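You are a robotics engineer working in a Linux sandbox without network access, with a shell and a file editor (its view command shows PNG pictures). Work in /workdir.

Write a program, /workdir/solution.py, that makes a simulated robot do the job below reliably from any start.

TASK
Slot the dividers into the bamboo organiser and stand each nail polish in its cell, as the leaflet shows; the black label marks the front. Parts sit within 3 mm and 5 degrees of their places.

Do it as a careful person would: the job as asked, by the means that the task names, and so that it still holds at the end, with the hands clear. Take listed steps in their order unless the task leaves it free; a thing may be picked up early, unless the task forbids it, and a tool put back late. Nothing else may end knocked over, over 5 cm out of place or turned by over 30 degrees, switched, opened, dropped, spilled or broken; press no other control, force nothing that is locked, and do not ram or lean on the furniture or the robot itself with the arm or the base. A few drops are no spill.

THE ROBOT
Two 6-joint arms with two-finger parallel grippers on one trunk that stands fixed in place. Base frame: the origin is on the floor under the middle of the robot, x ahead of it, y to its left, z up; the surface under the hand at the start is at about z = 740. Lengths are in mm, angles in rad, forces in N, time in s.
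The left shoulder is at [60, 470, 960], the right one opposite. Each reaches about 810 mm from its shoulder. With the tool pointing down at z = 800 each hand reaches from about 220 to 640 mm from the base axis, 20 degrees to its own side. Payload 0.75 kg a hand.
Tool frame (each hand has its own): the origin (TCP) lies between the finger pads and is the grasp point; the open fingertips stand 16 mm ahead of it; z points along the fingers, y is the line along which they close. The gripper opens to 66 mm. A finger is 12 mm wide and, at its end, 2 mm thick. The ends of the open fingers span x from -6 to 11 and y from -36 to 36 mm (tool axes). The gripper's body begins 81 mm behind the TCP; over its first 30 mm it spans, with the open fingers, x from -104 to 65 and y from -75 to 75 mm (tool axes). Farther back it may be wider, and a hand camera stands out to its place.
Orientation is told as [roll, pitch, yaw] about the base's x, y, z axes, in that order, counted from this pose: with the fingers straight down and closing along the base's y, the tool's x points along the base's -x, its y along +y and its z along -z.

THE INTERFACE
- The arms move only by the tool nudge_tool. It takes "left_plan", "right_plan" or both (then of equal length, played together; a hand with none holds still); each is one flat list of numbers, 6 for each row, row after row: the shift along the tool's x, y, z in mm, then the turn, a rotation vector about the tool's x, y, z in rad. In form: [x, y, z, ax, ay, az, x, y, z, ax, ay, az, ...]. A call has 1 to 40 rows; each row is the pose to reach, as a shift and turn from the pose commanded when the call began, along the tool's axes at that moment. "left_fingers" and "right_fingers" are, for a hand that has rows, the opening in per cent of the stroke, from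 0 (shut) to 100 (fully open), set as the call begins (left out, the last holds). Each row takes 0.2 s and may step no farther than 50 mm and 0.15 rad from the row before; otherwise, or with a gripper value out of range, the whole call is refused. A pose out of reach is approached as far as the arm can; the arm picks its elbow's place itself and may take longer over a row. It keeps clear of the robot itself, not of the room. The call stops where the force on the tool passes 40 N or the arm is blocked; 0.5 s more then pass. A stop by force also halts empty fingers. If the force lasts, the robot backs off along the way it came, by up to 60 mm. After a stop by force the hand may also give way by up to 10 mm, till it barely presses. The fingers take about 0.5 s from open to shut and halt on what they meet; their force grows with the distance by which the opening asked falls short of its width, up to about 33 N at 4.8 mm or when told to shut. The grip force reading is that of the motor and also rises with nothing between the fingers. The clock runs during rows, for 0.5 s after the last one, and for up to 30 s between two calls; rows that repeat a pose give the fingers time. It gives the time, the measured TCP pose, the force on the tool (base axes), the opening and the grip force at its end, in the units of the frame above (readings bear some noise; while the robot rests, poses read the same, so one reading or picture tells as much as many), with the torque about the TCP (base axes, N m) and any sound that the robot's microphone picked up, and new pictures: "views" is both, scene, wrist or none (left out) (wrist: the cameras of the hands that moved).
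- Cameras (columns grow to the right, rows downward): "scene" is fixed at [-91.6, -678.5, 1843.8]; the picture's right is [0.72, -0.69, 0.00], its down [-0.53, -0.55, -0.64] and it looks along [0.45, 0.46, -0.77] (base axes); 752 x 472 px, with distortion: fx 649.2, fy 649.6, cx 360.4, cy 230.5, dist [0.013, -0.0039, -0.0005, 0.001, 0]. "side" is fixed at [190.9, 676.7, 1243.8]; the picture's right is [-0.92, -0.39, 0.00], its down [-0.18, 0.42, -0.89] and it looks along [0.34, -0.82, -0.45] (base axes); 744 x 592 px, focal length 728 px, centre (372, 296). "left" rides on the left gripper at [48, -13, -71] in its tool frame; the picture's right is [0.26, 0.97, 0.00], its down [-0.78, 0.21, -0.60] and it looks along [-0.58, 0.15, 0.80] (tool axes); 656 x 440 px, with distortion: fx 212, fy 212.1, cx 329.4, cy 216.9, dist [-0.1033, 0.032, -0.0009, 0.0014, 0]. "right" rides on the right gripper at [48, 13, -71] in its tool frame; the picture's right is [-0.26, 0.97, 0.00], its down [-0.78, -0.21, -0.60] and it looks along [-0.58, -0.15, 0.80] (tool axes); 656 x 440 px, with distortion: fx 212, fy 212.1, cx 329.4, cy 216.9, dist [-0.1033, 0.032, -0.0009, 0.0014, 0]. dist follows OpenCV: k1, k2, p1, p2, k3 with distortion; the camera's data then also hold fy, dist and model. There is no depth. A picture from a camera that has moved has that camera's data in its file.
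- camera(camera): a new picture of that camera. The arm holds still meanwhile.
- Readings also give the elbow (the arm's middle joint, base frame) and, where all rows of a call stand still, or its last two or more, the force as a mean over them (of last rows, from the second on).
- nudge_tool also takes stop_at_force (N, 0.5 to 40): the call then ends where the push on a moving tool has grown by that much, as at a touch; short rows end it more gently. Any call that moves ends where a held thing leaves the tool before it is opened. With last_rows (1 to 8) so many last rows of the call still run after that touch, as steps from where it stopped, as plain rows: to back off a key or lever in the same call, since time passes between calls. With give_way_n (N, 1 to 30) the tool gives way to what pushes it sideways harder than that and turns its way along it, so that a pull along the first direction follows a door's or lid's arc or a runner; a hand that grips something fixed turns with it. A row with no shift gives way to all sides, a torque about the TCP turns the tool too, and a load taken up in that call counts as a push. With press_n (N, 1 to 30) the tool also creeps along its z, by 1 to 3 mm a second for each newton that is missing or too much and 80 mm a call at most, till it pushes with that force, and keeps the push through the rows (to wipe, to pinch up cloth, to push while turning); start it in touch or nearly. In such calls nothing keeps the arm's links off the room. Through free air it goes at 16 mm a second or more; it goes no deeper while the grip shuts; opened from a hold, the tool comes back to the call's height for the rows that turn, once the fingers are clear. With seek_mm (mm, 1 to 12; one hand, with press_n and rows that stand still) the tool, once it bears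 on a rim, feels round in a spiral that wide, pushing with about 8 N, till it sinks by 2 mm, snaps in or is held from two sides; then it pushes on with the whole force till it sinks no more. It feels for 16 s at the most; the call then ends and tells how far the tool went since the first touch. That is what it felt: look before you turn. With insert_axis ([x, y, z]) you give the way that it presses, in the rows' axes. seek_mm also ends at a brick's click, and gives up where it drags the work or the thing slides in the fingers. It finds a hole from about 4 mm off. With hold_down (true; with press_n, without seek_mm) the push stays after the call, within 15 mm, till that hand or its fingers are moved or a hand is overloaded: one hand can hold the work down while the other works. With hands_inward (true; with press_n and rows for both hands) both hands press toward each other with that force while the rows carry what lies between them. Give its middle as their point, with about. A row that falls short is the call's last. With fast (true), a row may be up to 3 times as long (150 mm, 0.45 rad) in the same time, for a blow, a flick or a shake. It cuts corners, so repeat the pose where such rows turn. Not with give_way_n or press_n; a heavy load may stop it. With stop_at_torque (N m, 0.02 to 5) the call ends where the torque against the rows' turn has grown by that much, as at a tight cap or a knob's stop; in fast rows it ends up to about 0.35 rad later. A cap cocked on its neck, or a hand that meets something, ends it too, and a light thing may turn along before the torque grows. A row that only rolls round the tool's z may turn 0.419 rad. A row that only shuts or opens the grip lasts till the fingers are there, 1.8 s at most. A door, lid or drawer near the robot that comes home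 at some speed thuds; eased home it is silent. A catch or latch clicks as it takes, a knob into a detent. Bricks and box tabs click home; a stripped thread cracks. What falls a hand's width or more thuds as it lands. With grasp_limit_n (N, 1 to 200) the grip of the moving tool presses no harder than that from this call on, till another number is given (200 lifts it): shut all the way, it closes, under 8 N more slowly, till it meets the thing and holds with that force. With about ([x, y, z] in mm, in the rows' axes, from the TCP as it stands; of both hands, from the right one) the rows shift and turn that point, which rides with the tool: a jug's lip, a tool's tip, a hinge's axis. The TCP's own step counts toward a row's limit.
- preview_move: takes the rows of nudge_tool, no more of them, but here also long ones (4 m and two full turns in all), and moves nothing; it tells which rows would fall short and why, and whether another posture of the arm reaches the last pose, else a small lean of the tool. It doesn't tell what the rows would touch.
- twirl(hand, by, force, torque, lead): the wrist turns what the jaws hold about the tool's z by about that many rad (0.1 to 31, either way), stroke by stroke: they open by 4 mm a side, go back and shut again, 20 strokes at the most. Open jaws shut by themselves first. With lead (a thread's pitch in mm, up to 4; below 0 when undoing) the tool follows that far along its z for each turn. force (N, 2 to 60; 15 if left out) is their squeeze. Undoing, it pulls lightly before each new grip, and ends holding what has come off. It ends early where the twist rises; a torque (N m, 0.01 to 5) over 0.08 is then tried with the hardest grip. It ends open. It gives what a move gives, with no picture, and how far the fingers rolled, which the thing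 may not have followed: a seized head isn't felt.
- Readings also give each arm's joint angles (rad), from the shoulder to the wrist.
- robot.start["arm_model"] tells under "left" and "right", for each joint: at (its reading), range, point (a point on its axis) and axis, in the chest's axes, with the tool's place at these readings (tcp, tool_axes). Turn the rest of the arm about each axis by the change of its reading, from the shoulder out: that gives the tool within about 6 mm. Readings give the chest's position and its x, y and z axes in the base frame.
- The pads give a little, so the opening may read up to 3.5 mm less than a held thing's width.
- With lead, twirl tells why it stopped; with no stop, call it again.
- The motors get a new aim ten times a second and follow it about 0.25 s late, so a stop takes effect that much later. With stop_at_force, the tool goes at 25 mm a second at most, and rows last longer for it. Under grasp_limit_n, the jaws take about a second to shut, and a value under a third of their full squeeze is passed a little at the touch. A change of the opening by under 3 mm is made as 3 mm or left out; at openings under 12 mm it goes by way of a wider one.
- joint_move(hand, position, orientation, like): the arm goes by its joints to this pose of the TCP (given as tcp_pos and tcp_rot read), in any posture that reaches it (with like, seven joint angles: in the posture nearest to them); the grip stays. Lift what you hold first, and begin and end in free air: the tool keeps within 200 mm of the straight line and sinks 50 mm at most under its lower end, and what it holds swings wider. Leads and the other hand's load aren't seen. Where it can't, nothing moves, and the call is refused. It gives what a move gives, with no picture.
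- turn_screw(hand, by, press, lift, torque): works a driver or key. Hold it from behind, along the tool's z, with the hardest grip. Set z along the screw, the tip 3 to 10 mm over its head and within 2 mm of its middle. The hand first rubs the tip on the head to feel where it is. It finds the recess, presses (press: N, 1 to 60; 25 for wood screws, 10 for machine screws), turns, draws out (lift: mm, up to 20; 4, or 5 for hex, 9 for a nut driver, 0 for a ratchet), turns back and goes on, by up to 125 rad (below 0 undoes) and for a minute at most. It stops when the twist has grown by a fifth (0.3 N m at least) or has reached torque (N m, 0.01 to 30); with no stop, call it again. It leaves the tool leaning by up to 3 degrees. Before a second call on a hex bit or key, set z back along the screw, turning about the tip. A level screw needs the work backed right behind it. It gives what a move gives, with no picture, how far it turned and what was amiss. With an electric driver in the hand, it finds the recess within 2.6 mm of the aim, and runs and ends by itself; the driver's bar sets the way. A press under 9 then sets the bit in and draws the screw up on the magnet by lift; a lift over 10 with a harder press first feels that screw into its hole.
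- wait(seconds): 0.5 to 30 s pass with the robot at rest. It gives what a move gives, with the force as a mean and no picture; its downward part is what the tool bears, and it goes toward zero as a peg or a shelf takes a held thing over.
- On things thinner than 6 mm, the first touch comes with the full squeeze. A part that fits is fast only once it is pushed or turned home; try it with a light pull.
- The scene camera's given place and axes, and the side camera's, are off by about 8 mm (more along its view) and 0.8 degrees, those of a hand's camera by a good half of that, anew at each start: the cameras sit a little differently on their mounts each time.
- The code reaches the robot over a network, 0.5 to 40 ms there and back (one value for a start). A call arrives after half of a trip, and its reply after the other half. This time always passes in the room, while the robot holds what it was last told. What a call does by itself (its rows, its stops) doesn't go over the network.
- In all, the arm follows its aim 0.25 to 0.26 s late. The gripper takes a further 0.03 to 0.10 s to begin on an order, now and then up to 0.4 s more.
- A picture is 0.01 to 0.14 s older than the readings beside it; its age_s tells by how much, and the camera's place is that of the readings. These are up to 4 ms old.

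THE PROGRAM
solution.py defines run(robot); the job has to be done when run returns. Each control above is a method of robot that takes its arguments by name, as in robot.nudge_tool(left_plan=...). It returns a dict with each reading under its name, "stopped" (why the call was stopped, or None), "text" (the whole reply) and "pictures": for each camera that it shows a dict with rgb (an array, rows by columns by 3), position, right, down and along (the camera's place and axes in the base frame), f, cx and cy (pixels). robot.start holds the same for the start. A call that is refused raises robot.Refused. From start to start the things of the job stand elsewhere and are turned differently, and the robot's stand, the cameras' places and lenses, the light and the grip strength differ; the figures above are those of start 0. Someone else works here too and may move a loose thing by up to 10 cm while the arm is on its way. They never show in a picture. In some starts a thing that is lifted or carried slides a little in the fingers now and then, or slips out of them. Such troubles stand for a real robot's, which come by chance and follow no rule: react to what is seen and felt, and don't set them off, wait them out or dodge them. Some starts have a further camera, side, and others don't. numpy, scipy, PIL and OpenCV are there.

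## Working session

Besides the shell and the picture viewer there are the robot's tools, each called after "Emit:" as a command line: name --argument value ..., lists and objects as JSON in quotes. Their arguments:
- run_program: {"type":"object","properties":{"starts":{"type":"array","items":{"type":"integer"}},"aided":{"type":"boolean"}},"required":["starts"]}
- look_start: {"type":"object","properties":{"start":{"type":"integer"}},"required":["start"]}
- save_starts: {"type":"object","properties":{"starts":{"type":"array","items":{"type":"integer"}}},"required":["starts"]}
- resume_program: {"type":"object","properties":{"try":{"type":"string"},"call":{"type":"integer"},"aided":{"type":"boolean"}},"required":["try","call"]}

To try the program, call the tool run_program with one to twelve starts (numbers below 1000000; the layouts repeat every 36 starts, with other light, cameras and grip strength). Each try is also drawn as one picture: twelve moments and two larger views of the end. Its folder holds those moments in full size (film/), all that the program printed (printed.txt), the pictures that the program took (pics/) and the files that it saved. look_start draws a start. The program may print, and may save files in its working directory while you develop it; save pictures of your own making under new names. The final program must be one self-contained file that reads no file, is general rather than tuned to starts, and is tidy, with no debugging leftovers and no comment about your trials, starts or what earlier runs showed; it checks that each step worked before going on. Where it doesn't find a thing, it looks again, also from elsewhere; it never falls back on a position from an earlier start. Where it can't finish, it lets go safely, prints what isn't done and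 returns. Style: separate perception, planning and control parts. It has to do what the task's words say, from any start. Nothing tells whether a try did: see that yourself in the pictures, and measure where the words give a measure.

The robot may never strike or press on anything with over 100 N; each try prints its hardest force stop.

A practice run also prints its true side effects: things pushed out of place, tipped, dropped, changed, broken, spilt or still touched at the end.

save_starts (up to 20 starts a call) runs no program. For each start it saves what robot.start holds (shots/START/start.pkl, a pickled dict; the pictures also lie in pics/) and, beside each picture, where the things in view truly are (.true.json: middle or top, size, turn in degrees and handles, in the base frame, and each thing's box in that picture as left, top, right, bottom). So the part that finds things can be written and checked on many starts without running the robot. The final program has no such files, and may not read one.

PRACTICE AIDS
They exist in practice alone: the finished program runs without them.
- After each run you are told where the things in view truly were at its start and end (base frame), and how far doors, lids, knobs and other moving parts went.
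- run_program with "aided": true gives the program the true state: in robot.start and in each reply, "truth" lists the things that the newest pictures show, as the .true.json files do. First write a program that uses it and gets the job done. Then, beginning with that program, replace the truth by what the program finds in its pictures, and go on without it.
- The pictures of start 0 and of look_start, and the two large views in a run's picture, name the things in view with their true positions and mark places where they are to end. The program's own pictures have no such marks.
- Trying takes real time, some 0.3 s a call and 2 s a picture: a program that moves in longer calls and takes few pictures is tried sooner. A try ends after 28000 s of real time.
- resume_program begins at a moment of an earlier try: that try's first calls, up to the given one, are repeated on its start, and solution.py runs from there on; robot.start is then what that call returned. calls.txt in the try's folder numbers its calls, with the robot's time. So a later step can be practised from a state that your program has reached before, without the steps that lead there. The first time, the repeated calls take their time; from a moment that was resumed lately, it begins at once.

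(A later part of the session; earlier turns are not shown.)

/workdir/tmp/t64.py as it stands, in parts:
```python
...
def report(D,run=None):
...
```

Emit:
run_program --starts '[252,253,254,255,256,257,258,259,260,261,262,263]'

```text
start 252: the program ran to its end; ended at 895 s after 525 calls; force stops 0; side effects: none; picture: runs/054_start252/film.png
truly, at the start (base frame, mm): long divider middle [565.0, 236.0, 765.0], turned 0.0 degrees; long divider middle [565.0, 170.0, 765.0], turned 0.0 degrees; long divider middle [565.0, 104.0, 765.0], turned 0.0 degrees; short divider middle [565.0, 269.0, 765.0], turned 0.0 degrees; short divider middle [565.0, 203.0, 765.0], turned 0.0 degrees; short divider middle [565.0, 137.0, 765.0], turned 0.0 degrees; short divider middle [565.0, 71.0, 765.0], turned 0.0 degrees; nail polish bottle middle [592.0, -437.0, 784.0], turned -90.0 degrees; nail polish bottle middle [528.0, -363.0, 784.0], turned -90.0 degrees; nail polish bottle middle [464.0, -437.0, 784.0], turned -90.0 degrees; nail polish bottle middle [656.0, -363.0, 784.0], turned -90.0 degrees; nail polish bottle middle [464.0, -363.0, 784.0], turned -90.0 degrees; nail polish bottle middle [528.0, -437.0, 784.0], turned -90.0 degrees; nail polish bottle middle [592.0, -363.0, 784.0], turned -90.0 degrees; bamboo organiser middle [540.0, -140.0, 763.0], turned -90.0 degrees; white tray middle [560.0, -400.0, 745.0], turned -90.0 degrees
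truly, at the end (base frame, mm): long divider middle [485.0, -141.0, 766.0], turned -90.0 degrees; long divider middle [536.0, -140.0, 766.0], turned -89.0 degrees; long divider middle [587.0, -140.0, 766.0], turned -90.0 degrees; short divider middle [536.0, -217.0, 766.0], turned 1.0 degrees; short divider middle [536.0, -165.0, 766.0], turned 1.0 degrees; short divider middle [535.0, -115.0, 766.0], turned 1.0 degrees; short divider middle [535.0, -64.0, 766.0], turned 1.0 degrees; nail polish bottle middle [611.0, -38.0, 785.0], turned -89.0 degrees; nail polish bottle middle [613.0, -89.0, 785.0], turned -90.0 degrees; nail polish bottle middle [612.0, -139.0, 785.0], turned -90.0 degrees; nail polish bottle middle [613.0, -191.0, 785.0], turned -89.0 degrees; nail polish bottle middle [613.0, -241.0, 785.0], turned -89.0 degrees; nail polish bottle middle [510.0, -89.0, 785.0], turned -88.0 degrees; nail polish bottle middle [511.0, -191.0, 785.0], turned -90.0 degrees; white tray middle [560.0, -400.0, 745.0], turned -90.0 degrees; divider tray middle [565.0, 170.0, 749.0], turned -90.0 degrees

start 253: the program ran to its end; ended at 800 s after 456 calls; force stops 0; side effects: none; picture: runs/054_start253/film.png
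truly, at the start (base frame, mm): long divider middle [606.0, 297.0, 765.0], turned -3.0 degrees; long divider middle [603.0, 231.0, 765.0], turned -3.0 degrees; long divider middle [600.0, 165.0, 765.0], turned -3.0 degrees; short divider middle [608.0, 330.0, 765.0], turned -3.0 degrees; short divider middle [605.0, 264.0, 765.0], turned -3.0 degrees; short divider middle [601.0, 198.0, 765.0], turned -3.0 degrees; short divider middle [598.0, 133.0, 765.0], turned -3.0 degrees; nail polish bottle middle [642.0, -387.0, 784.0], turned -90.0 degrees; nail polish bottle middle [578.0, -313.0, 784.0], turned -90.0 degrees; nail polish bottle middle [514.0, -387.0, 784.0], turned -90.0 degrees; nail polish bottle middle [706.0, -313.0, 784.0], turned -90.0 degrees; nail polish bottle middle [514.0, -313.0, 784.0], turned -90.0 degrees; nail polish bottle middle [578.0, -387.0, 784.0], turned -90.0 degrees; nail polish bottle middle [642.0, -313.0, 784.0], turned -90.0 degrees
truly, at the end (base frame, mm): long divider middle [534.0, -86.0, 766.0], turned -90.0 degrees; long divider middle [585.0, -85.0, 766.0], turned -90.0 degrees; long divider middle [636.0, -86.0, 766.0], turned -90.0 degrees; short divider middle [586.0, -163.0, 766.0], turned 0.0 degrees; short divider middle [585.0, -111.0, 766.0], turned 0.0 degrees; short divider middle [584.0, -60.0, 766.0], turned 0.0 degrees; short divider middle [584.0, -9.0, 766.0], turned 0.0 degrees; nail polish bottle middle [660.0, 16.0, 785.0], turned -89.0 degrees; nail polish bottle middle [661.0, -34.0, 785.0], turned -89.0 degrees; nail polish bottle middle [661.0, -86.0, 785.0], turned -90.0 degrees; nail polish bottle middle [662.0, -136.0, 785.0], turned -90.0 degrees; nail polish bottle middle [661.0, -188.0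, 785.0], turned -89.0 degrees; nail polish bottle middle [558.0, -34.0, 785.0], turned -89.0 degrees; nail polish bottle middle [559.0, -135.0, 785.0], turned -86.0 degrees; white tray middle [610.0, -350.0, 745.0], turned -90.0 degrees; divider tray middle [603.0, 231.0, 749.0], turned -93.0 degrees

start 254: the program ran to its end; ended at 826 s after 454 calls; force stops 0; side effects: none; picture: runs/054_start254/film.png
truly, at the start (base frame, mm): long divider middle [605.0, 421.0, 765.0], turned -2.0 degrees; long divider middle [603.0, 355.0, 765.0], turned -2.0 degrees; long divider middle [601.0, 289.0, 765.0], turned -2.0 degrees; short divider middle [606.0, 454.0, 765.0], turned -2.0 degrees; short divider middle [604.0, 388.0, 765.0], turned -2.0 degrees; short divider middle [602.0, 322.0, 765.0], turned -2.0 degrees; short divider middle [600.0, 256.0, 765.0], turned -2.0 degrees; nail polish bottle middle [642.0, -237.0, 784.0], turned -90.0 degrees; nail polish bottle middle [578.0, -163.0, 784.0], turned -90.0 degrees; nail polish bottle middle [514.0, -237.0, 784.0], turned -90.0 degrees; nail polish bottle middle [706.0, -163.0, 784.0], turned -90.0 degrees; nail polish bottle middle [514.0, -163.0, 784.0], turned -90.0 degrees; nail polish bottle middle [578.0, -237.0, 784.0], turned -90.0 degrees; nail polish bottle middle [642.0, -163.0, 784.0], turned -90.0 degrees
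truly, at the end (base frame, mm): long divider middle [534.0, 59.0, 766.0], turned -89.0 degrees; long divider middle [585.0, 59.0, 766.0], turned -89.0 degrees; long divider middle [636.0, 60.0, 766.0], turned -89.0 degrees; short divider middle [585.0, -17.0, 766.0], turned 1.0 degrees; short divider middle [585.0, 34.0, 766.0], turned 1.0 degrees; short divider middle [584.0, 85.0, 766.0], turned 1.0 degrees; short divider middle [584.0, 136.0, 766.0], turned 1.0 degrees; nail polish bottle middle [659.0, 162.0, 785.0], turned -90.0 degrees; nail polish bottle middle [660.0, 112.0, 785.0], turned -95.0 degrees; nail polish bottle middle [661.0, 60.0, 785.0], turned -90.0 degrees; nail polish bottle middle [661.0, 11.0, 785.0], turned -90.0 degrees; nail polish bottle middle [662.0, -41.0, 785.0], turned -89.0 degrees; nail polish bottle middle [558.0, 110.0, 785.0], turned -90.0 degrees; nail polish bottle middle [560.0, 8.0, 785.0], turned -91.0 degrees; divider tray middle [603.0, 355.0, 749.0], turned -92.0 degrees; white tray middle [610.0, -200.0, 745.0], turned -90.0 degrees

start 255: the program ran to its end; ended at 792 s after 455 calls; force stops 0; side effects: none; picture: runs/054_start255/film.png
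truly, at the start (base frame, mm): long divider middle [562.0, 332.0, 765.0], turned -1.0 degrees; long divider middle [561.0, 266.0, 765.0], turned -1.0 degrees; long divider middle [560.0, 200.0, 765.0], turned -1.0 degrees; short divider middle [562.0, 365.0, 765.0], turned -1.0 degrees; short divider middle [561.0, 299.0, 765.0], turned -1.0 degrees; short divider middle [560.0, 233.0, 765.0], turned -1.0 degrees; short divider middle [559.0, 167.0, 765.0], turned -1.0 degrees; nail polish bottle middle [592.0, -337.0, 784.0], turned -90.0 degrees; nail polish bottle middle [528.0, -263.0, 784.0], turned -90.0 degrees; nail polish bottle middle [464.0, -337.0, 784.0], turned -90.0 degrees; nail polish bottle middle [656.0, -263.0, 784.0], turned -90.0 degrees; nail polish bottle middle [464.0, -263.0, 784.0], turned -90.0 degrees; nail polish bottle middle [528.0, -337.0, 784.0], turned -90.0 degrees; nail polish bottle middle [592.0, -263.0, 784.0], turned -90.0 degrees; bamboo organiser middle [540.0, -40.0, 763.0], turned -90.0 degrees; white tray middle [560.0, -300.0, 745.0], turned -90.0 degrees
truly, at the end (base frame, mm): long divider middle [486.0, -34.0, 766.0], turned -90.0 degrees; long divider middle [536.0, -34.0, 766.0], turned -90.0 degrees; long divider middle [587.0, -34.0, 766.0], turned -90.0 degrees; short divider middle [536.0, -110.0, 766.0], turned 0.0 degrees; short divider middle [536.0, -59.0, 766.0], turned 0.0 degrees; short divider middle [537.0, -8.0, 766.0], turned 0.0 degrees; short divider middle [536.0, 43.0, 766.0], turned 0.0 degrees; nail polish bottle middle [611.0, 68.0, 785.0], turned -89.0 degrees; nail polish bottle middle [612.0, 17.0, 785.0], turned -89.0 degrees; nail polish bottle middle [613.0, -34.0, 785.0],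 turned -90.0 degrees; nail polish bottle middle [613.0, -84.0, 785.0], turned -89.0 degrees; nail polish bottle middle [613.0, -136.0, 785.0], turned -90.0 degrees; nail polish bottle middle [511.0, 17.0, 785.0], turned -87.0 degrees; nail polish bottle middle [510.0, -85.0, 785.0], turned -90.0 degrees; white tray middle [560.0, -300.0, 745.0], turned -90.0 degrees; divider tray middle [561.0, 267.0, 749.0], turned -91.0 degrees

start 256: the program ran to its end; ended at 781 s after 470 calls; force stops 0; side effects: none; picture: runs/054_start256/film.png
truly, at the start (base frame, mm): long divider middle [568.0, 340.0, 765.0], turned -5.0 degrees; long divider middle [562.0, 274.0, 765.0], turned -5.0 degrees; long divider middle [557.0, 209.0, 765.0], turned -5.0 degrees; short divider middle [571.0, 373.0, 765.0], turned -5.0 degrees; short divider middle [565.0, 307.0, 765.0], turned -5.0 degrees; short divider middle [560.0, 242.0, 765.0], turned -5.0 degrees; short divider middle [554.0, 176.0, 765.0], turned -5.0 degrees; nail polish bottle middle [592.0, -337.0, 784.0], turned -90.0 degrees; nail polish bottle middle [528.0, -263.0, 784.0], turned -90.0 degrees; nail polish bottle middle [464.0, -337.0, 784.0], turned -90.0 degrees; nail polish bottle middle [656.0, -263.0, 784.0], turned -90.0 degrees; nail polish bottle middle [464.0, -263.0, 784.0], turned -90.0 degrees; nail polish bottle middle [528.0, -337.0, 784.0], turned -90.0 degrees; nail polish bottle middle [592.0, -263.0, 784.0], turned -90.0 degrees; bamboo organiser middle [540.0, -40.0, 763.0], turned -90.0 degrees; divider tray middle [562.0, 274.0, 749.0], turned -95.0 degrees
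truly, at the end (base frame, mm): long divider middle [486.0, -38.0, 766.0], turned -90.0 degrees; long divider middle [538.0, -38.0, 766.0], turned -90.0 degrees; long divider middle [589.0, -38.0, 766.0], turned -90.0 degrees; short divider middle [538.0, -115.0, 766.0], turned 0.0 degrees; short divider middle [537.0, -63.0, 766.0], turned 0.0 degrees; short divider middle [537.0, -12.0, 766.0], turned 0.0 degrees; short divider middle [537.0, 39.0, 766.0], turned 0.0 degrees; nail polish bottle middle [613.0, 64.0, 785.0], turned -90.0 degrees; nail polish bottle middle [614.0, 12.0, 785.0], turned -90.0 degrees; nail polish bottle middle [614.0, -38.0, 785.0], turned -90.0 degrees; nail polish bottle middle [615.0, -89.0, 785.0], turned -91.0 degrees; nail polish bottle middle [614.0, -139.0, 785.0], turned -90.0 degrees; nail polish bottle middle [513.0, 14.0, 785.0], turned -91.0 degrees; nail polish bottle middle [513.0, -88.0, 785.0], turned -91.0 degrees; white tray middle [560.0, -300.0, 745.0], turned -90.0 degrees; divider tray middle [562.0, 275.0, 749.0], turned -95.0 degrees

start 257: the program ran to its end; ended at 782 s after 431 calls; force stops 0; side effects: none; picture: runs/054_start257/film.png
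truly, at the start (base frame, mm): long divider middle [557.0, 290.0, 765.0], turned -5.0 degrees; long divider middle [551.0, 224.0, 765.0], turned -5.0 degrees; long divider middle [546.0, 158.0, 765.0], turned -5.0 degrees; short divider middle [559.0, 323.0, 765.0], turned -5.0 degrees; short divider middle [554.0, 257.0, 765.0], turned -5.0 degrees; short divider middle [549.0, 191.0, 765.0], turned -5.0 degrees; short divider middle [544.0, 125.0, 765.0], turned -5.0 degrees; nail polish bottle middle [592.0, -387.0, 784.0], turned -90.0 degrees; nail polish bottle middle [528.0, -313.0, 784.0], turned -90.0 degrees; nail polish bottle middle [464.0, -387.0, 784.0], turned -90.0 degrees; nail polish bottle middle [656.0, -313.0, 784.0], turned -90.0 degrees; nail polish bottle middle [464.0, -313.0, 784.0], turned -90.0 degrees; nail polish bottle middle [528.0, -387.0, 784.0], turned -90.0 degrees; nail polish bottle middle [592.0, -313.0, 784.0], turned -90.0 degrees; bamboo organiser middle [540.0, -90.0, 763.0], turned -90.0 degrees; white tray middle [560.0, -350.0, 745.0], turned -90.0 degrees
truly, at the end (base frame, mm): long divider middle [484.0, -91.0, 766.0], turned -90.0 degrees; long divider middle [535.0, -90.0, 766.0], turned -89.0 degrees; long divider middle [586.0, -90.0, 766.0], turned -89.0 degrees; short divider middle [536.0, -167.0, 766.0], turned 1.0 degrees; short divider middle [536.0, -115.0, 766.0], turned 1.0 degrees; short divider middle [535.0, -64.0, 766.0], turned 1.0 degrees; short divider middle [534.0, -13.0, 766.0], turned 1.0 degrees; nail polish bottle middle [611.0, 13.0, 785.0], turned -88.0 degrees; nail polish bottle middle [611.0, -38.0, 785.0], turned -89.0 degrees; nail polish bottle middle [611.0, -89.0, 785.0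], turned -91.0 degrees; nail polish bottle middle [612.0, -139.0, 785.0], turned -87.0 degrees; nail polish bottle middle [613.0, -192.0, 785.0], turned -89.0 degrees; nail polish bottle middle [510.0, -39.0, 785.0], turned -92.0 degrees; nail polish bottle middle [510.0, -141.0, 785.0], turned -88.0 degrees; white tray middle [560.0, -350.0, 745.0], turned -90.0 degrees; divider tray middle [551.0, 224.0, 749.0], turned -95.0 degrees

start 258: the program ran to its end; ended at 852 s after 508 calls; force stops 0; side effects: none; picture: runs/054_start258/film.png
truly, at the start (base frame, mm): long divider middle [565.0, 332.0, 765.0], turned -2.0 degrees; long divider middle [563.0, 266.0, 765.0], turned -2.0 degrees; long divider middle [561.0, 200.0, 765.0], turned -2.0 degrees; short divider middle [566.0, 365.0, 765.0], turned -2.0 degrees; short divider middle [564.0, 299.0, 765.0], turned -2.0 degrees; short divider middle [562.0, 233.0, 765.0], turned -2.0 degrees; short divider middle [560.0, 167.0, 765.0], turned -2.0 degrees; nail polish bottle middle [592.0, -337.0, 784.0], turned -90.0 degrees; nail polish bottle middle [528.0, -263.0, 784.0], turned -90.0 degrees; nail polish bottle middle [464.0, -337.0, 784.0], turned -90.0 degrees; nail polish bottle middle [656.0, -263.0, 784.0], turned -90.0 degrees; nail polish bottle middle [464.0, -263.0, 784.0], turned -90.0 degrees; nail polish bottle middle [528.0, -337.0, 784.0], turned -90.0 degrees; nail polish bottle middle [592.0, -263.0, 784.0], turned -90.0 degrees; bamboo organiser middle [540.0, -40.0, 763.0], turned -90.0 degrees; white tray middle [560.0, -300.0, 745.0], turned -90.0 degrees
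truly, at the end (base frame, mm): long divider middle [486.0, -36.0, 766.0], turned -90.0 degrees; long divider middle [537.0, -37.0, 766.0], turned -90.0 degrees; long divider middle [589.0, -37.0, 766.0], turned -91.0 degrees; short divider middle [537.0, -113.0, 766.0], turned -1.0 degrees; short divider middle [537.0, -62.0, 766.0], turned -1.0 degrees; short divider middle [537.0, -11.0, 766.0], turned -1.0 degrees; short divider middle [538.0, 40.0, 766.0], turned -1.0 degrees; nail polish bottle middle [614.0, 65.0, 785.0], turned -91.0 degrees; nail polish bottle middle [614.0, 14.0, 785.0], turned -100.0 degrees; nail polish bottle middle [614.0, -37.0, 785.0], turned -90.0 degrees; nail polish bottle middle [613.0, -88.0, 785.0], turned -91.0 degrees; nail polish bottle middle [613.0, -139.0, 785.0], turned -90.0 degrees; nail polish bottle middle [513.0, 14.0, 785.0], turned -91.0 degrees; nail polish bottle middle [511.0, -86.0, 785.0], turned -91.0 degrees; white tray middle [560.0, -300.0, 745.0], turned -90.0 degrees; divider tray middle [563.0, 266.0, 749.0], turned -92.0 degrees

start 259: the program ran to its end; ended at 737 s after 424 calls; force stops 0; side effects: none; picture: runs/054_start259/film.png
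truly, at the start (base frame, mm): long divider middle [561.0, 330.0, 765.0], turned -1.0 degrees; long divider middle [560.0, 264.0, 765.0], turned -1.0 degrees; long divider middle [559.0, 198.0, 765.0], turned -1.0 degrees; short divider middle [562.0, 363.0, 765.0], turned -1.0 degrees; short divider middle [561.0, 297.0, 765.0], turned -1.0 degrees; short divider middle [560.0, 231.0, 765.0], turned -1.0 degrees; short divider middle [559.0, 165.0, 765.0], turned -1.0 degrees; nail polish bottle middle [592.0, -337.0, 784.0], turned -90.0 degrees; nail polish bottle middle [528.0, -263.0, 784.0], turned -90.0 degrees; nail polish bottle middle [464.0, -337.0, 784.0], turned -90.0 degrees; nail polish bottle middle [656.0, -263.0, 784.0], turned -90.0 degrees; nail polish bottle middle [464.0, -263.0, 784.0], turned -90.0 degrees; nail polish bottle middle [528.0, -337.0, 784.0], turned -90.0 degrees; nail polish bottle middle [592.0, -263.0, 784.0], turned -90.0 degrees; bamboo organiser middle [540.0, -40.0, 763.0], turned -90.0 degrees; white tray middle [560.0, -300.0, 745.0], turned -90.0 degrees
truly, at the end (base frame, mm): long divider middle [485.0, -38.0, 766.0], turned -90.0 degrees; long divider middle [536.0, -38.0, 766.0], turned -90.0 degrees; long divider middle [587.0, -38.0, 766.0], turned -90.0 degrees; short divider middle [537.0, -114.0, 766.0], turned 0.0 degrees; short divider middle [537.0, -63.0, 766.0], turned 0.0 degrees; short divider middle [536.0, -12.0, 766.0], turned 0.0 degrees; short divider middle [537.0, 38.0, 766.0], turned 0.0 degrees; nail polish bottle middle [612.0, 64.0, 785.0], turned -90.0 degrees; nail polish bottle middle [613.0, 13.0, 785.0], turned -90.0 degrees; nail polish bottle middle [613.0, -38.0, 785.0],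 turned -89.0 degrees; nail polish bottle middle [613.0, -89.0, 785.0], turned -89.0 degrees; nail polish bottle middle [613.0, -139.0, 785.0], turned -90.0 degrees; nail polish bottle middle [511.0, 14.0, 785.0], turned -89.0 degrees; nail polish bottle middle [511.0, -88.0, 785.0], turned -90.0 degrees; white tray middle [560.0, -300.0, 745.0], turned -90.0 degrees; divider tray middle [560.0, 264.0, 749.0], turned -91.0 degrees

start 260: the program ran to its end; ended at 761 s after 448 calls; force stops 0; side effects: none; picture: runs/054_start260/film.png
truly, at the start (base frame, mm): long divider middle [559.0, 334.0, 765.0], turned -1.0 degrees; long divider middle [559.0, 268.0, 765.0], turned -1.0 degrees; long divider middle [558.0, 202.0, 765.0], turned -1.0 degrees; short divider middle [560.0, 367.0, 765.0], turned -1.0 degrees; short divider middle [559.0, 301.0, 765.0], turned -1.0 degrees; short divider middle [558.0, 235.0, 765.0], turned -1.0 degrees; short divider middle [558.0, 169.0, 765.0], turned -1.0 degrees; nail polish bottle middle [592.0, -337.0, 784.0], turned -90.0 degrees; nail polish bottle middle [528.0, -263.0, 784.0], turned -90.0 degrees; nail polish bottle middle [464.0, -337.0, 784.0], turned -90.0 degrees; nail polish bottle middle [656.0, -263.0, 784.0], turned -90.0 degrees; nail polish bottle middle [464.0, -263.0, 784.0], turned -90.0 degrees; nail polish bottle middle [528.0, -337.0, 784.0], turned -90.0 degrees; nail polish bottle middle [592.0, -263.0, 784.0], turned -90.0 degrees; bamboo organiser middle [540.0, -40.0, 763.0], turned -90.0 degrees; divider tray middle [559.0, 268.0, 749.0], turned -91.0 degrees
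truly, at the end (base frame, mm): long divider middle [485.0, -36.0, 766.0], turned -90.0 degrees; long divider middle [536.0, -37.0, 766.0], turned -91.0 degrees; long divider middle [587.0, -37.0, 766.0], turned -91.0 degrees; short divider middle [535.0, -113.0, 766.0], turned -1.0 degrees; short divider middle [536.0, -62.0, 766.0], turned 0.0 degrees; short divider middle [537.0, -12.0, 766.0], turned 0.0 degrees; short divider middle [537.0, 40.0, 766.0], turned 0.0 degrees; nail polish bottle middle [614.0, 65.0, 785.0], turned -90.0 degrees; nail polish bottle middle [613.0, 14.0, 785.0], turned -90.0 degrees; nail polish bottle middle [613.0, -37.0, 785.0], turned -89.0 degrees; nail polish bottle middle [612.0, -88.0, 785.0], turned -89.0 degrees; nail polish bottle middle [612.0, -139.0, 785.0], turned -89.0 degrees; nail polish bottle middle [512.0, 14.0, 785.0], turned -91.0 degrees; nail polish bottle middle [510.0, -87.0, 785.0], turned -90.0 degrees; white tray middle [560.0, -300.0, 745.0], turned -90.0 degrees; divider tray middle [559.0, 269.0, 749.0], turned -91.0 degrees

start 261: the program ran to its end; ended at 871 s after 511 calls; force stops 0; side effects: none; picture: runs/054_start261/film.png
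truly, at the start (base frame, mm): long divider middle [553.0, 249.0, 765.0], turned -1.0 degrees; long divider middle [551.0, 183.0, 765.0], turned -1.0 degrees; long divider middle [550.0, 117.0, 765.0], turned -1.0 degrees; short divider middle [554.0, 282.0, 765.0], turned -1.0 degrees; short divider middle [552.0, 216.0, 765.0], turned -1.0 degrees; short divider middle [551.0, 150.0, 765.0], turned -1.0 degrees; short divider middle [549.0, 84.0, 765.0], turned -1.0 degrees; nail polish bottle middle [592.0, -437.0, 784.0], turned -90.0 degrees; nail polish bottle middle [528.0, -363.0, 784.0], turned -90.0 degrees; nail polish bottle middle [464.0, -437.0, 784.0], turned -90.0 degrees; nail polish bottle middle [656.0, -363.0, 784.0], turned -90.0 degrees; nail polish bottle middle [464.0, -363.0, 784.0], turned -90.0 degrees; nail polish bottle middle [528.0, -437.0, 784.0], turned -90.0 degrees; nail polish bottle middle [592.0, -363.0, 784.0], turned -90.0 degrees; divider tray middle [551.0, 183.0, 749.0], turned -91.0 degrees; bamboo organiser middle [540.0, -140.0, 763.0], turned -90.0 degrees
truly, at the end (base frame, mm): long divider middle [486.0, -139.0, 766.0], turned -89.0 degrees; long divider middle [537.0, -138.0, 766.0], turned -89.0 degrees; long divider middle [588.0, -138.0, 766.0], turned -89.0 degrees; short divider middle [539.0, -215.0, 766.0], turned 1.0 degrees; short divider middle [537.0, -163.0, 766.0], turned 1.0 degrees; short divider middle [537.0, -113.0, 766.0], turned 1.0 degrees; short divider middle [537.0, -62.0, 766.0], turned 1.0 degrees; nail polish bottle middle [613.0, -36.0, 785.0], turned -92.0 degrees; nail polish bottle middle [614.0, -86.0, 785.0], turned -91.0 degrees; nail polish bottle middle [614.0, -138.0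, 785.0], turned -91.0 degrees; nail polish bottle middle [614.0, -189.0, 785.0], turned -92.0 degrees; nail polish bottle middle [615.0, -240.0, 785.0], turned -90.0 degrees; nail polish bottle middle [511.0, -88.0, 785.0], turned -90.0 degrees; nail polish bottle middle [512.0, -189.0, 785.0], turned -90.0 degrees; white tray middle [560.0, -400.0, 745.0], turned -90.0 degrees; divider tray middle [551.0, 184.0, 749.0], turned -91.0 degrees

start 262: the program ran to its end; ended at 777 s after 448 calls; force stops 0; side effects: none; picture: runs/054_start262/film.png
truly, at the start (base frame, mm): long divider middle [565.0, 344.0, 765.0], turned -8.0 degrees; long divider middle [556.0, 279.0, 765.0], turned -8.0 degrees; long divider middle [547.0, 213.0, 765.0], turned -8.0 degrees; short divider middle [570.0, 377.0, 765.0], turned -8.0 degrees; short divider middle [561.0, 311.0, 765.0], turned -8.0 degrees; short divider middle [552.0, 246.0, 765.0], turned -8.0 degrees; short divider middle [543.0, 180.0, 765.0], turned -8.0 degrees; nail polish bottle middle [592.0, -337.0, 784.0], turned -90.0 degrees; nail polish bottle middle [528.0, -263.0, 784.0], turned -90.0 degrees; nail polish bottle middle [464.0, -337.0, 784.0], turned -90.0 degrees; nail polish bottle middle [656.0, -263.0, 784.0], turned -90.0 degrees; nail polish bottle middle [464.0, -263.0, 784.0], turned -90.0 degrees; nail polish bottle middle [528.0, -337.0, 784.0], turned -90.0 degrees; nail polish bottle middle [592.0, -263.0, 784.0], turned -90.0 degrees; divider tray middle [556.0, 279.0, 749.0], turned -98.0 degrees; bamboo organiser middle [540.0, -40.0, 763.0], turned -90.0 degrees
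truly, at the end (base frame, mm): long divider middle [486.0, -37.0, 766.0], turned -90.0 degrees; long divider middle [537.0, -37.0, 766.0], turned -90.0 degrees; long divider middle [588.0, -37.0, 766.0], turned -90.0 degrees; short divider middle [537.0, -113.0, 766.0], turned 0.0 degrees; short divider middle [537.0, -62.0, 766.0], turned 0.0 degrees; short divider middle [537.0, -11.0, 766.0], turned 0.0 degrees; short divider middle [536.0, 40.0, 766.0], turned 0.0 degrees; nail polish bottle middle [613.0, 65.0, 785.0], turned -90.0 degrees; nail polish bottle middle [613.0, 15.0, 785.0], turned -90.0 degrees; nail polish bottle middle [613.0, -37.0, 785.0], turned -90.0 degrees; nail polish bottle middle [613.0, -88.0, 785.0], turned -89.0 degrees; nail polish bottle middle [614.0, -138.0, 785.0], turned -89.0 degrees; nail polish bottle middle [512.0, 15.0, 785.0], turned -90.0 degrees; nail polish bottle middle [512.0, -87.0, 785.0], turned -90.0 degrees; divider tray middle [556.0, 279.0, 749.0], turned -98.0 degrees; white tray middle [560.0, -300.0, 745.0], turned -90.0 degrees

start 263: the program ran to its end; ended at 790 s after 472 calls; force stops 0; side effects: none; picture: runs/054_start263/film.png
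truly, at the start (base frame, mm): long divider middle [555.0, 390.0, 765.0], turned -2.0 degrees; long divider middle [553.0, 324.0, 765.0], turned -2.0 degrees; long divider middle [551.0, 258.0, 765.0], turned -2.0 degrees; short divider middle [556.0, 423.0, 765.0], turned -2.0 degrees; short divider middle [554.0, 357.0, 765.0], turned -2.0 degrees; short divider middle [552.0, 291.0, 765.0], turned -2.0 degrees; short divider middle [549.0, 225.0, 765.0], turned -2.0 degrees; nail polish bottle middle [592.0, -287.0, 784.0], turned -90.0 degrees; nail polish bottle middle [528.0, -213.0, 784.0], turned -90.0 degrees; nail polish bottle middle [464.0, -287.0, 784.0], turned -90.0 degrees; nail polish bottle middle [656.0, -213.0, 784.0], turned -90.0 degrees; nail polish bottle middle [464.0, -213.0, 784.0], turned -90.0 degrees; nail polish bottle middle [528.0, -287.0, 784.0], turned -90.0 degrees; nail polish bottle middle [592.0, -213.0, 784.0], turned -90.0 degrees; divider tray middle [553.0, 324.0, 749.0], turned -92.0 degrees; bamboo organiser middle [540.0, 10.0, 763.0], turned -90.0 degrees
truly, at the end (base frame, mm): long divider middle [485.0, 8.0, 766.0], turned -90.0 degrees; long divider middle [536.0, 8.0, 766.0], turned -90.0 degrees; long divider middle [587.0, 8.0, 766.0], turned -90.0 degrees; short divider middle [537.0, -68.0, 766.0], turned 0.0 degrees; short divider middle [537.0, -17.0, 766.0], turned 0.0 degrees; short divider middle [536.0, 34.0, 766.0], turned 0.0 degrees; short divider middle [535.0, 85.0, 766.0], turned 0.0 degrees; nail polish bottle middle [612.0, 110.0, 785.0], turned -90.0 degrees; nail polish bottle middle [612.0, 60.0, 785.0], turned -90.0 degrees; nail polish bottle middle [612.0, 9.0, 785.0], turned -90.0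 degrees; nail polish bottle middle [612.0, -42.0, 785.0], turned -90.0 degrees; nail polish bottle middle [612.0, -93.0, 785.0], turned -89.0 degrees; nail polish bottle middle [511.0, 60.0, 785.0], turned -91.0 degrees; nail polish bottle middle [511.0, -42.0, 785.0], turned -90.0 degrees; divider tray middle [553.0, 325.0, 749.0], turned -92.0 degrees; white tray middle [560.0, -250.0, 745.0], turned -90.0 degrees
```

```bash
cd /workdir/tmp && cat > t202.py <<'E'
from t64 import *
report({
252:"485,-141 536,-140 587,-140 536,-217 536,-165 535,-115 535,-64 611,-38 613,-89 612,-139 613,-191 613,-241 510,-89 511,-191",
253:"534,-86 585,-85 636,-86 586,-163 585,-111 584,-60 584,-9 660,16 661,-34 661,-86 662,-136 661,-188 558,-34 559,-135",
254:"534,59 585,59 636,60 585,-17 585,34 584,85 584,136 659,162 660,112 661,60 661,11 662,-41 558,110 560,8",
255:"486,-34 536,-34 587,-34 536,-110 536,-59 537,-8 536,43 611,68 612,17 613,-34 613,-84 613,-136 511,17 510,-85",
256:"486,-38 538,-38 589,-38 538,-115 537,-63 537,-12 537,39 613,64 614,12 614,-38 615,-89 614,-139 513,14 513,-88",
257:"484,-91 535,-90 586,-90 536,-167 536,-115 535,-64 534,-13 611,13 611,-38 611,-89 612,-139 613,-192 510,-39 510,-141",
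258:"486,-36 537,-37 589,-37 537,-113 537,-62 537,-11 538,40 614,65 614,14 614,-37 613,-88 613,-139 513,14 511,-86",
259:"485,-38 536,-38 587,-38 537,-114 537,-63 536,-12 537,38 612,64 613,13 613,-38 613,-89 613,-139 511,14 511,-88",
260:"485,-36 536,-37 587,-37 535,-113 536,-62 537,-12 537,40 614,65 613,14 613,-37 612,-88 612,-139 512,14 510,-87",
261:"486,-139 537,-138 588,-138 539,-215 537,-163 537,-113 537,-62 613,-36 614,-86 614,-138 614,-189 615,-240 511,-88 512,-189",
262:"486,-37 537,-37 588,-37 537,-113 537,-62 537,-11 536,40 613,65 613,15 613,-37 613,-88 614,-138 512,15 512,-87",
263:"485,8 536,8 587,8 537,-68 537,-17 536,34 535,85 612,110 612,60 612,9 612,-42 612,-93 511,60 511,-42",
})
E
python t202.py; cd ..; for s in 252 253 254 255 256 257 258 259 260 261 262 263; do echo -n "$s: "; cat runs/054_start$s/printed.txt; ls runs/054_start$s/pics | grep -v json | sed 's/^[0-9]*_//' | sort | uniq -c | tr '\n' ' '; echo; done; cmp solution.py runs/054_start263/solution.py && cmp solution.py runs/052_start228/solution.py && echo same
```

```text
252 [0.5 1.3 0.7 0.5 0.6 0.5 0.6]
253 [1.1 0.1 1.1 0.2 1.7 1.3 2.1]
254 [1.4 1.2 0.2 2.  0.9 0.8 0.4]
255 [1.9 0.9 0.3 0.9 0.4 0.4 0.8]
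256 [0.7 1.5 0.5 1.  0.6 1.6 1.3]
257 [0.6 0.  0.6 1.1 1.  1.  0.4]
258 [0.5 0.2 0.2 0.4 0.1 1.  1.5]
259 [0.8 0.3 0.3 0.3 0.8 0.9 0.9]
260 [0.7 0.7 0.8 0.7 0.9 0.9 0.4]
261 [0.7 0.9 0.6 0.7 0.6 0.5 0.7]
262 [0.6 0.4 0.7 0.8 0.4 1.2 0.9]
263 [1.1 0.1 0.6 1.1 1.6 1.3 1. ]
true [-0.07, 0.12] [0.6, 0.67] [[-0.4, -0.3], [0.0, 0.0], [-0.1, -0.1], [-0.1, 0.2], [-0.2, 0.1], [0.4, 0.3], [-0.1, 0.7]]
252:      92 left.png      83 right.png       1 scene.png       1 side.png 
253:      84 left.png      79 right.png       1 scene.png       1 side.png 
254:      87 left.png      80 right.png       1 scene.png       1 side.png 
255:      80 left.png      70 right.png       1 scene.png       1 side.png 
256:      83 left.png      74 right.png       1 scene.png       1 side.png 
257:      80 left.png      75 right.png       1 scene.png       1 side.png 
258:      86 left.png      83 right.png       1 scene.png       1 side.png 
259:      80 left.png      70 right.png       1 scene.png       1 side.png 
260:      79 left.png      69 right.png       1 scene.png       1 side.png 
261:      96 left.png      84 right.png       1 scene.png       1 side.png 
262:      86 left.png      76 right.png       1 scene.png       1 side.png 
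263:      81 left.png      71 right.png       1 scene.png       1 side.png 
same
```

```bash
cd /workdir && cat src/90_job.py
```

```text
# --------------------------------------------------------------------------------------------------
# Control, part 3: the job, step by step. A step starts from what the scene holds, checks its result
# and raises Trouble if that is amiss; the hands are then made safe and the step is tried again.
# --------------------------------------------------------------------------------------------------

TRIES, TRIES_PER_HOLD = 12, 4
INSET, SLOPE = 3.0, 16.0
TOLERANCE, CENTRING, STANDING_PROUD = 2.5, 1.7, 4.0


class Job(Worker):
    def __init__(self, robot):
        super().__init__(robot)
        self.home, self.undone, self.pushed, self.tries_with_hold = None, list(PARTS), set(), 0
        self.drift = np.zeros(3)

    # The organiser

    def survey(self):
        """Finds all things, and by its label the organiser's front."""
        scene = self.scene
        self.search(["organiser", "rack", *CELLS])
        feet = np.array([scene.pose(colour)[:2, 3] for colour in CELLS])
        self.tray = rectangle(pose((*(feet.max(0) + feet.min(0)) / 2, 0)), np.ptp(feet, axis=0) / 2 + 41)
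        for lookout in LOOKOUTS[2:]:
            self.go_to_lookout(lookout)
            votes = sum(scene.label_side(view) for view in self.body.look(SIDES) if scene.locate([view], "organiser"))
            if votes < 0:
                scene.place("organiser", "table", scene.pose("organiser") @ HALF_TURN, level_spread(5, 2))
            if votes:
                return
        raise Trouble("the organiser's label is not seen")

    def slide_map(self):
        return SlideMap(self.scene.chains, self.scene.pose("organiser"), self.outlines())

    def slide(self, goal):
        """Takes the organiser by its side walls and slides it over the table."""
        body, scene = self.body, self.scene

        def route():
            path = self.slide_map().path(goal)
            holds, count = plan_wall_grips(scene.chains, path)
            if count < 2:
                raise Trouble("there is no free way for the organiser")
            place = scene.pose("organiser")
            return path[:count], {side: Grip(place @ hold, WALL_OPENING, WALL + RIB) for side, hold in holds.items()}

        for _ in range(4):
            if distance(scene.pose("organiser"), goal) < 10:
                return
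            grips = self.reach_for("organiser", lambda: route()[1], {})
            path = route()[0]
            self.close_on("organiser", grips)
            holds = {side: scene.pose(f"{side} tool", "organiser") for side in SIDES}
            places = [blend(a, b, part) for a, b in zip([scene.pose("organiser"), *path[1:]], path[1:]) for part in (0.5, 1)]
            try:
                body.follow({side: [place @ holds[side] for place in places] for side in SIDES}, free=False, rest=2)
            finally:
                moved = blend(*[body.tool(side) @ inverse(holds[side]) for side in SIDES], 0.5)
                scene.place("organiser", "table", flat_pose(*moved[:2, 3], path[0][2, 3], yaw_of(moved)), level_spread(5, 2))
            body.fingers(dict.fromkeys(SIDES, WALL_OPENING))
            self.lift(SIDES, 70)
            self.expect(SIDES, "organiser")
        raise Trouble("the organiser does not slide to where it is wanted")

    def prepare(self, stages):
        """Slides the organiser to where the first of these stages can be done, unless it stands well."""
        if stage_efforts(self.scene.chains, self.scene.pose("organiser"), stages[0]).max() > MOST_EFFORT:
            goal = self.slide_map().workplace(stages)
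            if goal is None:
                raise Trouble("there is no place for the organiser within reach")
            self.slide(goal)

    def hold(self, name, stages):
        """Has a part in hand. A hold with which too many tries fail is given up.

        The organiser is not slid while a fallen part lies on it, and is slid out of the way of one that lies too close.
        """
        scene, side = self.scene, hand_for(name)
        if scene.held(side) != name:
            if scene.parent(name) != "organiser" or scene.is_upright(name):
                self.prepare(stages)
            fallen = scene.parent(name) == "table" and not scene.is_upright(name)
            if fallen and plan_grip(scene, scene.chains[side], name, ()) is None:
                self.slide(self.home)
            self.take(name)
            self.tries_with_hold = 0
        self.tries_with_hold += 1
        if self.tries_with_hold > TRIES_PER_HOLD:
            self.take_anew(name)

    def take_anew(self, name):
        self.set_down(hand_for(name))
        raise Trouble(f"{title(name)} cannot be brought to its place as it is held")

    # Dividers. Their slot is given in the organiser's frame, with its x pointing away from the shoulder.

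    def misfit(self, name, slot):
        """A divider's two bottom corners in its slot's frame: how far along it, sideways and over the rim they are."""
        ends = np.outer((-1, 1), X * DIVIDER_HALF[DIVIDER_KINDS[name]])
        place = nearest_half_turn(self.scene.pose(name, "organiser"), slot)
        return (apply(inverse(slot) @ place, ends - Z * DIVIDER_HEIGHT) - ends).T

    def is_in_grooves(self, name):
        along, aside, above = self.misfit(name, SLOTS[name])
        return self.scene.is_upright(name) and np.abs(along).max() < 10 and np.abs(aside).max() < 4 and above.max() < -5

    def entry(self, name, slot, inset, near, far):
        """The tool's pose that holds the divider at its slot: so far from the near wall, its ends this high."""
        divider = self.scene.pose("organiser") @ slot @ entry_pose(DIVIDER_KINDS[name], inset, near, far)
        return divider @ self.scene.pose("left tool", name)

    def is_well_held(self, name, slot):
        """Whether the divider can go all the way into its slot as it lies in the fingers."""
        tools = np.array([self.entry(name, slot, INSET, 0, SLOPE), self.entry(name, slot, 0, -DIVIDER_HEIGHT, -DIVIDER_HEIGHT)])
        return (serves(DIVIDER_KINDS[name], self.scene.pose("left tool", name))
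                and strain(self.scene.chains["left"], tools, 0, slack=6).max() <= 0)

    def hover(self, name, slot):
        """Brings the held divider over its slot, near end low, and sees how it lies in the fingers."""
        scene, place = self.scene, self.scene.pose("organiser") @ slot
        for _ in range(4):
            if not self.is_well_held(name, slot):
                self.take_anew(name)
            above = self.entry(name, slot, INSET, 24, 24 + SLOPE)
            self.travel({"left": self.raised("left", above, 10), **self.watcher("left", place[:3, 3] + Z * 15, place[:3, 0])},
                        clear=RIM + 35)
            self.body.move({"left": self.raised("left", above, 0)}, step=8)
            self.watch("left", 6, 4)
            if (np.abs(self.misfit(name, slot) - [(INSET, INSET), (0, 0), (24, 24 + SLOPE)]).max() < 8
                    and serves(DIVIDER_KINDS[name], scene.pose("left tool", name))):
                return
        raise Trouble(f"{title(name)} does not come over its slot")

    def feel_in(self, name, start, end, way, swing, swings, offset=0.0):
        """Moves the held divider while swinging one of its ends from side to side, so that this finds its groove."""
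        arm, corner = self.body.arms["left"], X * way * DIVIDER_HALF[DIVIDER_KINDS[name]] - Z * DIVIDER_HEIGHT
        held, goals = self.scene.pose(name, "left tool"), []
        for part in np.linspace(0, 1, 6 * swings + 1)[1:]:
            tool = blend(start, end, part)
            point, anchor = apply(tool @ held, [corner, corner * (-1, 1, 1)])
            goals.append(arm.swung(tool, anchor, point, way * offset + swing * np.sin(swings * np.pi * part)))
        self.body.follow({"left": goals}, free=False)

    def enter_near_groove(self, name, slot):
        """Sets the near end into its groove and draws it against the wall."""
        for height in (12, 4):
            tool = self.entry(name, slot, INSET, height, height + SLOPE)
            corner = apply(tool @ self.scene.pose(name, "left tool"), (-DIVIDER_HALF[DIVIDER_KINDS[name]], 0, -DIVIDER_HEIGHT))
            tool = self.body.arms["left"].eased(tool, corner)
            self.body.move({"left": tool}, step=6)
        inside, along = shifted(tool, -12 * Z), (self.scene.pose("organiser") @ slot)[:3, 0]
        self.feel_in(name, tool, inside, -1, 3.0, 3)
        self.feel_in(name, inside, shifted(inside, -4 * Z - (INSET + 2.5) * along), -1, 1.5, 2)
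        self.watch("left", 0.7, 3)
        if self.misfit(name, slot)[2, 0] > -3:
            raise Trouble(f"{title(name)} does not find its first groove")

    def enter_far_groove(self, name, slot):
        """Lowers the far end, the near one staying against the wall, and goes on lower while it is not seen to be in."""
        near, far = np.minimum(self.misfit(name, slot)[2], (-7, 4))
        start = self.entry(name, slot, -1.5, near, far)
        self.body.move({"left": start}, step=5, free=False)
        for depth in (10, 14, 18):
            end = self.entry(name, slot, -4, min(near, 3 - depth), min(far - 6, -depth))
            self.feel_in(name, start, end, 1, 3.0, 5, -self.misfit(name, slot)[1, 1])
            self.watch("left", 0.7, 3)
            start, (near, far) = self.body.tool("left"), self.misfit(name, slot)[2]
            if max(near, far) < -2.5:
                return
            if not -22 < near < -3:
                break
        raise Trouble(f"{title(name)} does not find its second groove")

    def push_home(self, name, slot):
        """Levels the divider in its grooves and pushes it down, the harder the more it sticks; then lets go."""
        body, scene = self.body, self.scene
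        depth, floor = min(self.misfit(name, slot)[2].min(), -12), -DIVIDER_HEIGHT
        body.move({"left": [self.entry(name, slot, -1, z, z) for z in (depth, floor - 4)]}, step=6, free=False)
        for beyond in (12, 22):
            if self.misfit(name, slot)[2].mean() > floor + 1:
                body.move({"left": self.raised("left", self.entry(name, slot, -1, floor, floor), -beyond)}, step=6, free=False)
        between_walls = shifted(scene.pose(name, "organiser"), -self.misfit(name, slot)[0].mean() * slot[:3, 0])
        scene.put(name, "organiser", between_walls, spread((0.6, 0.4, 3), (0.3, 1.5, 0.2)))
        scene.loosen("organiser", level_spread(1.5, 0.5))
        self.let_go("left", DIVIDER_OPENING)

    def fit_divider(self, name):
        """Puts a divider in. One that sticks in its grooves is pushed once more, and after that drawn out again."""
        scene = self.scene
        if name in scene.lost:
            self.seek(name)
        started = not scene.held("left") and self.is_in_grooves(name)
        if started and self.check(name):
            return
        self.hold(name, ["long", "short", "bottles"][DIVIDER_KINDS[name] == "short":])
        slot = inverse(scene.pose("organiser")) @ facing_away(scene.chains["left"], scene.pose("organiser") @ SLOTS[name])
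        if started and name not in self.pushed:
            self.pushed.add(name)
        else:
            self.pushed.discard(name)
            if self.body.tool("left")[2, 3] < TABLE + RIM + 40:
                self.lift(["left"], DIVIDER_LIFT, step=15)
            self.hover(name, slot)
            self.enter_near_groove(name, slot)
            self.enter_far_groove(name, slot)
        self.push_home(name, slot)
        if not self.check(name):
            raise Trouble(f"{title(name)} does not go all the way down")

    # Bottles. The drift is how far beside its aim a bottle tends to come to stand, in the organiser's frame.

    def put_bottle(self, colour):
        """Lowers the held bottle into its cell, anew until it touches down in the middle, and lets go."""
        body, scene = self.body, self.scene
        turned = plan_turn(scene, scene.chains["right"], colour)
        if turned is None:
            self.take_anew(colour)

        def tool_at(height):
            bottle = shifted(CELLS[colour], Z * height - self.drift) @ turned
            return scene.pose("organiser") @ bottle @ scene.pose("right tool", colour)

        watcher = self.watcher("right", apply(scene.pose("organiser") @ CELLS[colour], Z * (RIM + 9)))
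        self.travel({"right": self.raised("right", tool_at(BOTTLE_LIFT), 0), **watcher})
        self.expect(["left"], "organiser")
        self.travel({"right": tool_at(RIM + 22)})
        body.move({"right": tool_at(RIM + 12)}, step=10)
        self.watch("right", 5, 3)
        if distance(body.tool("right"), tool_at(RIM + 12), 60) > 12:
            raise Trouble(f"{title(colour)} is not over its cell")
        for heights in [(RIM - 3, 20, 8, -0.7)] + [(14, 7, -0.7)] * 5:
            body.descend({"right": tool_at(0)}, heights, scene.pose(colour, "right tool")[:3, 3])
            foot = (scene.pose(colour, "organiser")[:3, 3] + self.drift)[:2]
            if np.linalg.norm(foot - CELLS[colour][:2, 3]) < 0.9:
                break
        scene.put(colour, "organiser", flat_pose(*foot, FLOOR, yaw_of(turned)), spread((2, 2, 0.1), (0.05, 0.05, 0)))
        self.let_go("right", BOTTLE_RELEASE)

    def stand_bottle(self, colour):
        """Puts a bottle in, and learns from where it is then seen how to aim the next time."""
        scene = self.scene
        if colour in scene.lost:
            self.seek(colour)
        if not scene.held("right") and self.error(colour) < CENTRING and self.check(colour):
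            return
        self.hold(colour, ["bottles"])
        self.put_bottle(colour)
        expected = scene.pose(colour, "organiser")
        centred = self.check(colour)
        surprise = (scene.pose(colour, "organiser") - expected)[:3, 3] * (1, 1, 0)
        if np.linalg.norm(surprise) < 4:
            self.drift = np.clip(self.drift + 0.3 * surprise, -2, 2)
        if not centred:
            scene.loosen(colour, spread(1, (0.5, 0.5, 0)))
            raise Trouble(f"{title(colour)} is not in the middle of its cell")

    # Checks

    def error(self, name):
        """How far a part is from its place. For a divider in its grooves that is how high it still stands."""
        if name in CELLS:
            return distance(self.scene.pose(name, "organiser"), CELLS[name], 0) if self.scene.is_upright(name) else np.inf
        return self.misfit(name, SLOTS[name])[2].max() + DIVIDER_HEIGHT if self.is_in_grooves(name) else np.inf

    def check(self, name):
        """Whether both hands' cameras see a part well within the tolerance of its place."""
        views = self.body.look([other_hand(hand_for(name)), hand_for(name)])
        self.scene.locate(views, "organiser")
        if not self.scene.locate(views, name):
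            self.scene.lose(name)
            raise Trouble(f"{title(name)} is not seen at its place")
        good = self.error(name) < (CENTRING if name in CELLS else TOLERANCE)
        if good and name in SLOTS:
            self.scene.put(name, "organiser", SLOTS[name], spread((0.3, 0.2, 0.1), 0.1))
        return good

    def inspect(self, names):
        """Looks at the organiser from three sides; gives those of the parts that are not seen at their places."""
        scene, side, seen = self.scene, hand_for(names[0]), set()
        for name in names:
            scene.loosen(name, spread((2, 2, 0), 0) if name in CELLS else spread((0, 0, 1.5), (0, 0.5, 0)))
        for view in self.tour(side, viewpoints(scene.chains[side], apply(scene.pose("organiser"), Z * RIM))):
            seen |= {name for name in names if scene.track(view, name)}
        limit = TOLERANCE if names[0] in CELLS else STANDING_PROUD
        amiss = [name for name in names if name not in seen or self.error(name) > limit]
        for name in names:
            if name in SLOTS and name not in amiss:
                scene.put(name, "organiser", SLOTS[name], spread((0.3, 0.2, 0.1), 0.1))
        return amiss

    # The whole job

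    def attempt(self, step, *arguments, tries=TRIES):
        for count in range(1, tries + 1):
            try:
                self.recover()
                return step(*arguments)
            except Trouble:
                if count == tries:
                    raise

    def slide_home(self):
        try:
            self.attempt(self.slide, self.home, tries=4)
        except Trouble as trouble:
            print("The organiser is not back where it stood:", trouble)

    def put_all(self, step, names, last=False):
        """Puts parts in, after the last ones slides the organiser home, and mends what an inspection then shows."""
        amiss = names
        for _ in range(3):
            for name in amiss:
                self.attempt(step, name)
                self.undone.remove(name)
            if last:
                self.slide_home()
            amiss = self.attempt(self.inspect, names)
            self.undone += amiss
            if not amiss:
                return
        raise Trouble("not all parts stay in their places")

    def do(self):
        self.attempt(self.survey, tries=3)
        self.home = self.scene.pose("organiser")
        for kind in ("long", "short"):
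            self.put_all(self.fit_divider, [name for name in SLOTS if DIVIDER_KINDS[name] == kind])
        self.put_all(self.stand_bottle, list(CELLS), last=True)

    def withdraw(self):
        """Sets down what is still held, puts an unfinished organiser back if its way is known, and takes both hands away."""
        for side in SIDES:
            if self.scene.held(side):
                self.set_down(side)
        if self.undone and self.home is not None and not self.scene.lost:
            self.slide_home()
        self.go_to_lookout(LOOKOUTS[-1])


def run(robot):
    job = Job(robot)
    try:
        job.do()
    except Trouble as trouble:
        print(f"Stopped: {trouble}. Not in place:", ", ".join(map(title, job.undone)) or "nothing that is known")
    try:
        job.attempt(job.withdraw, tries=3)
    except Trouble as trouble:
        print("The hands could not be taken clear:", trouble)
```

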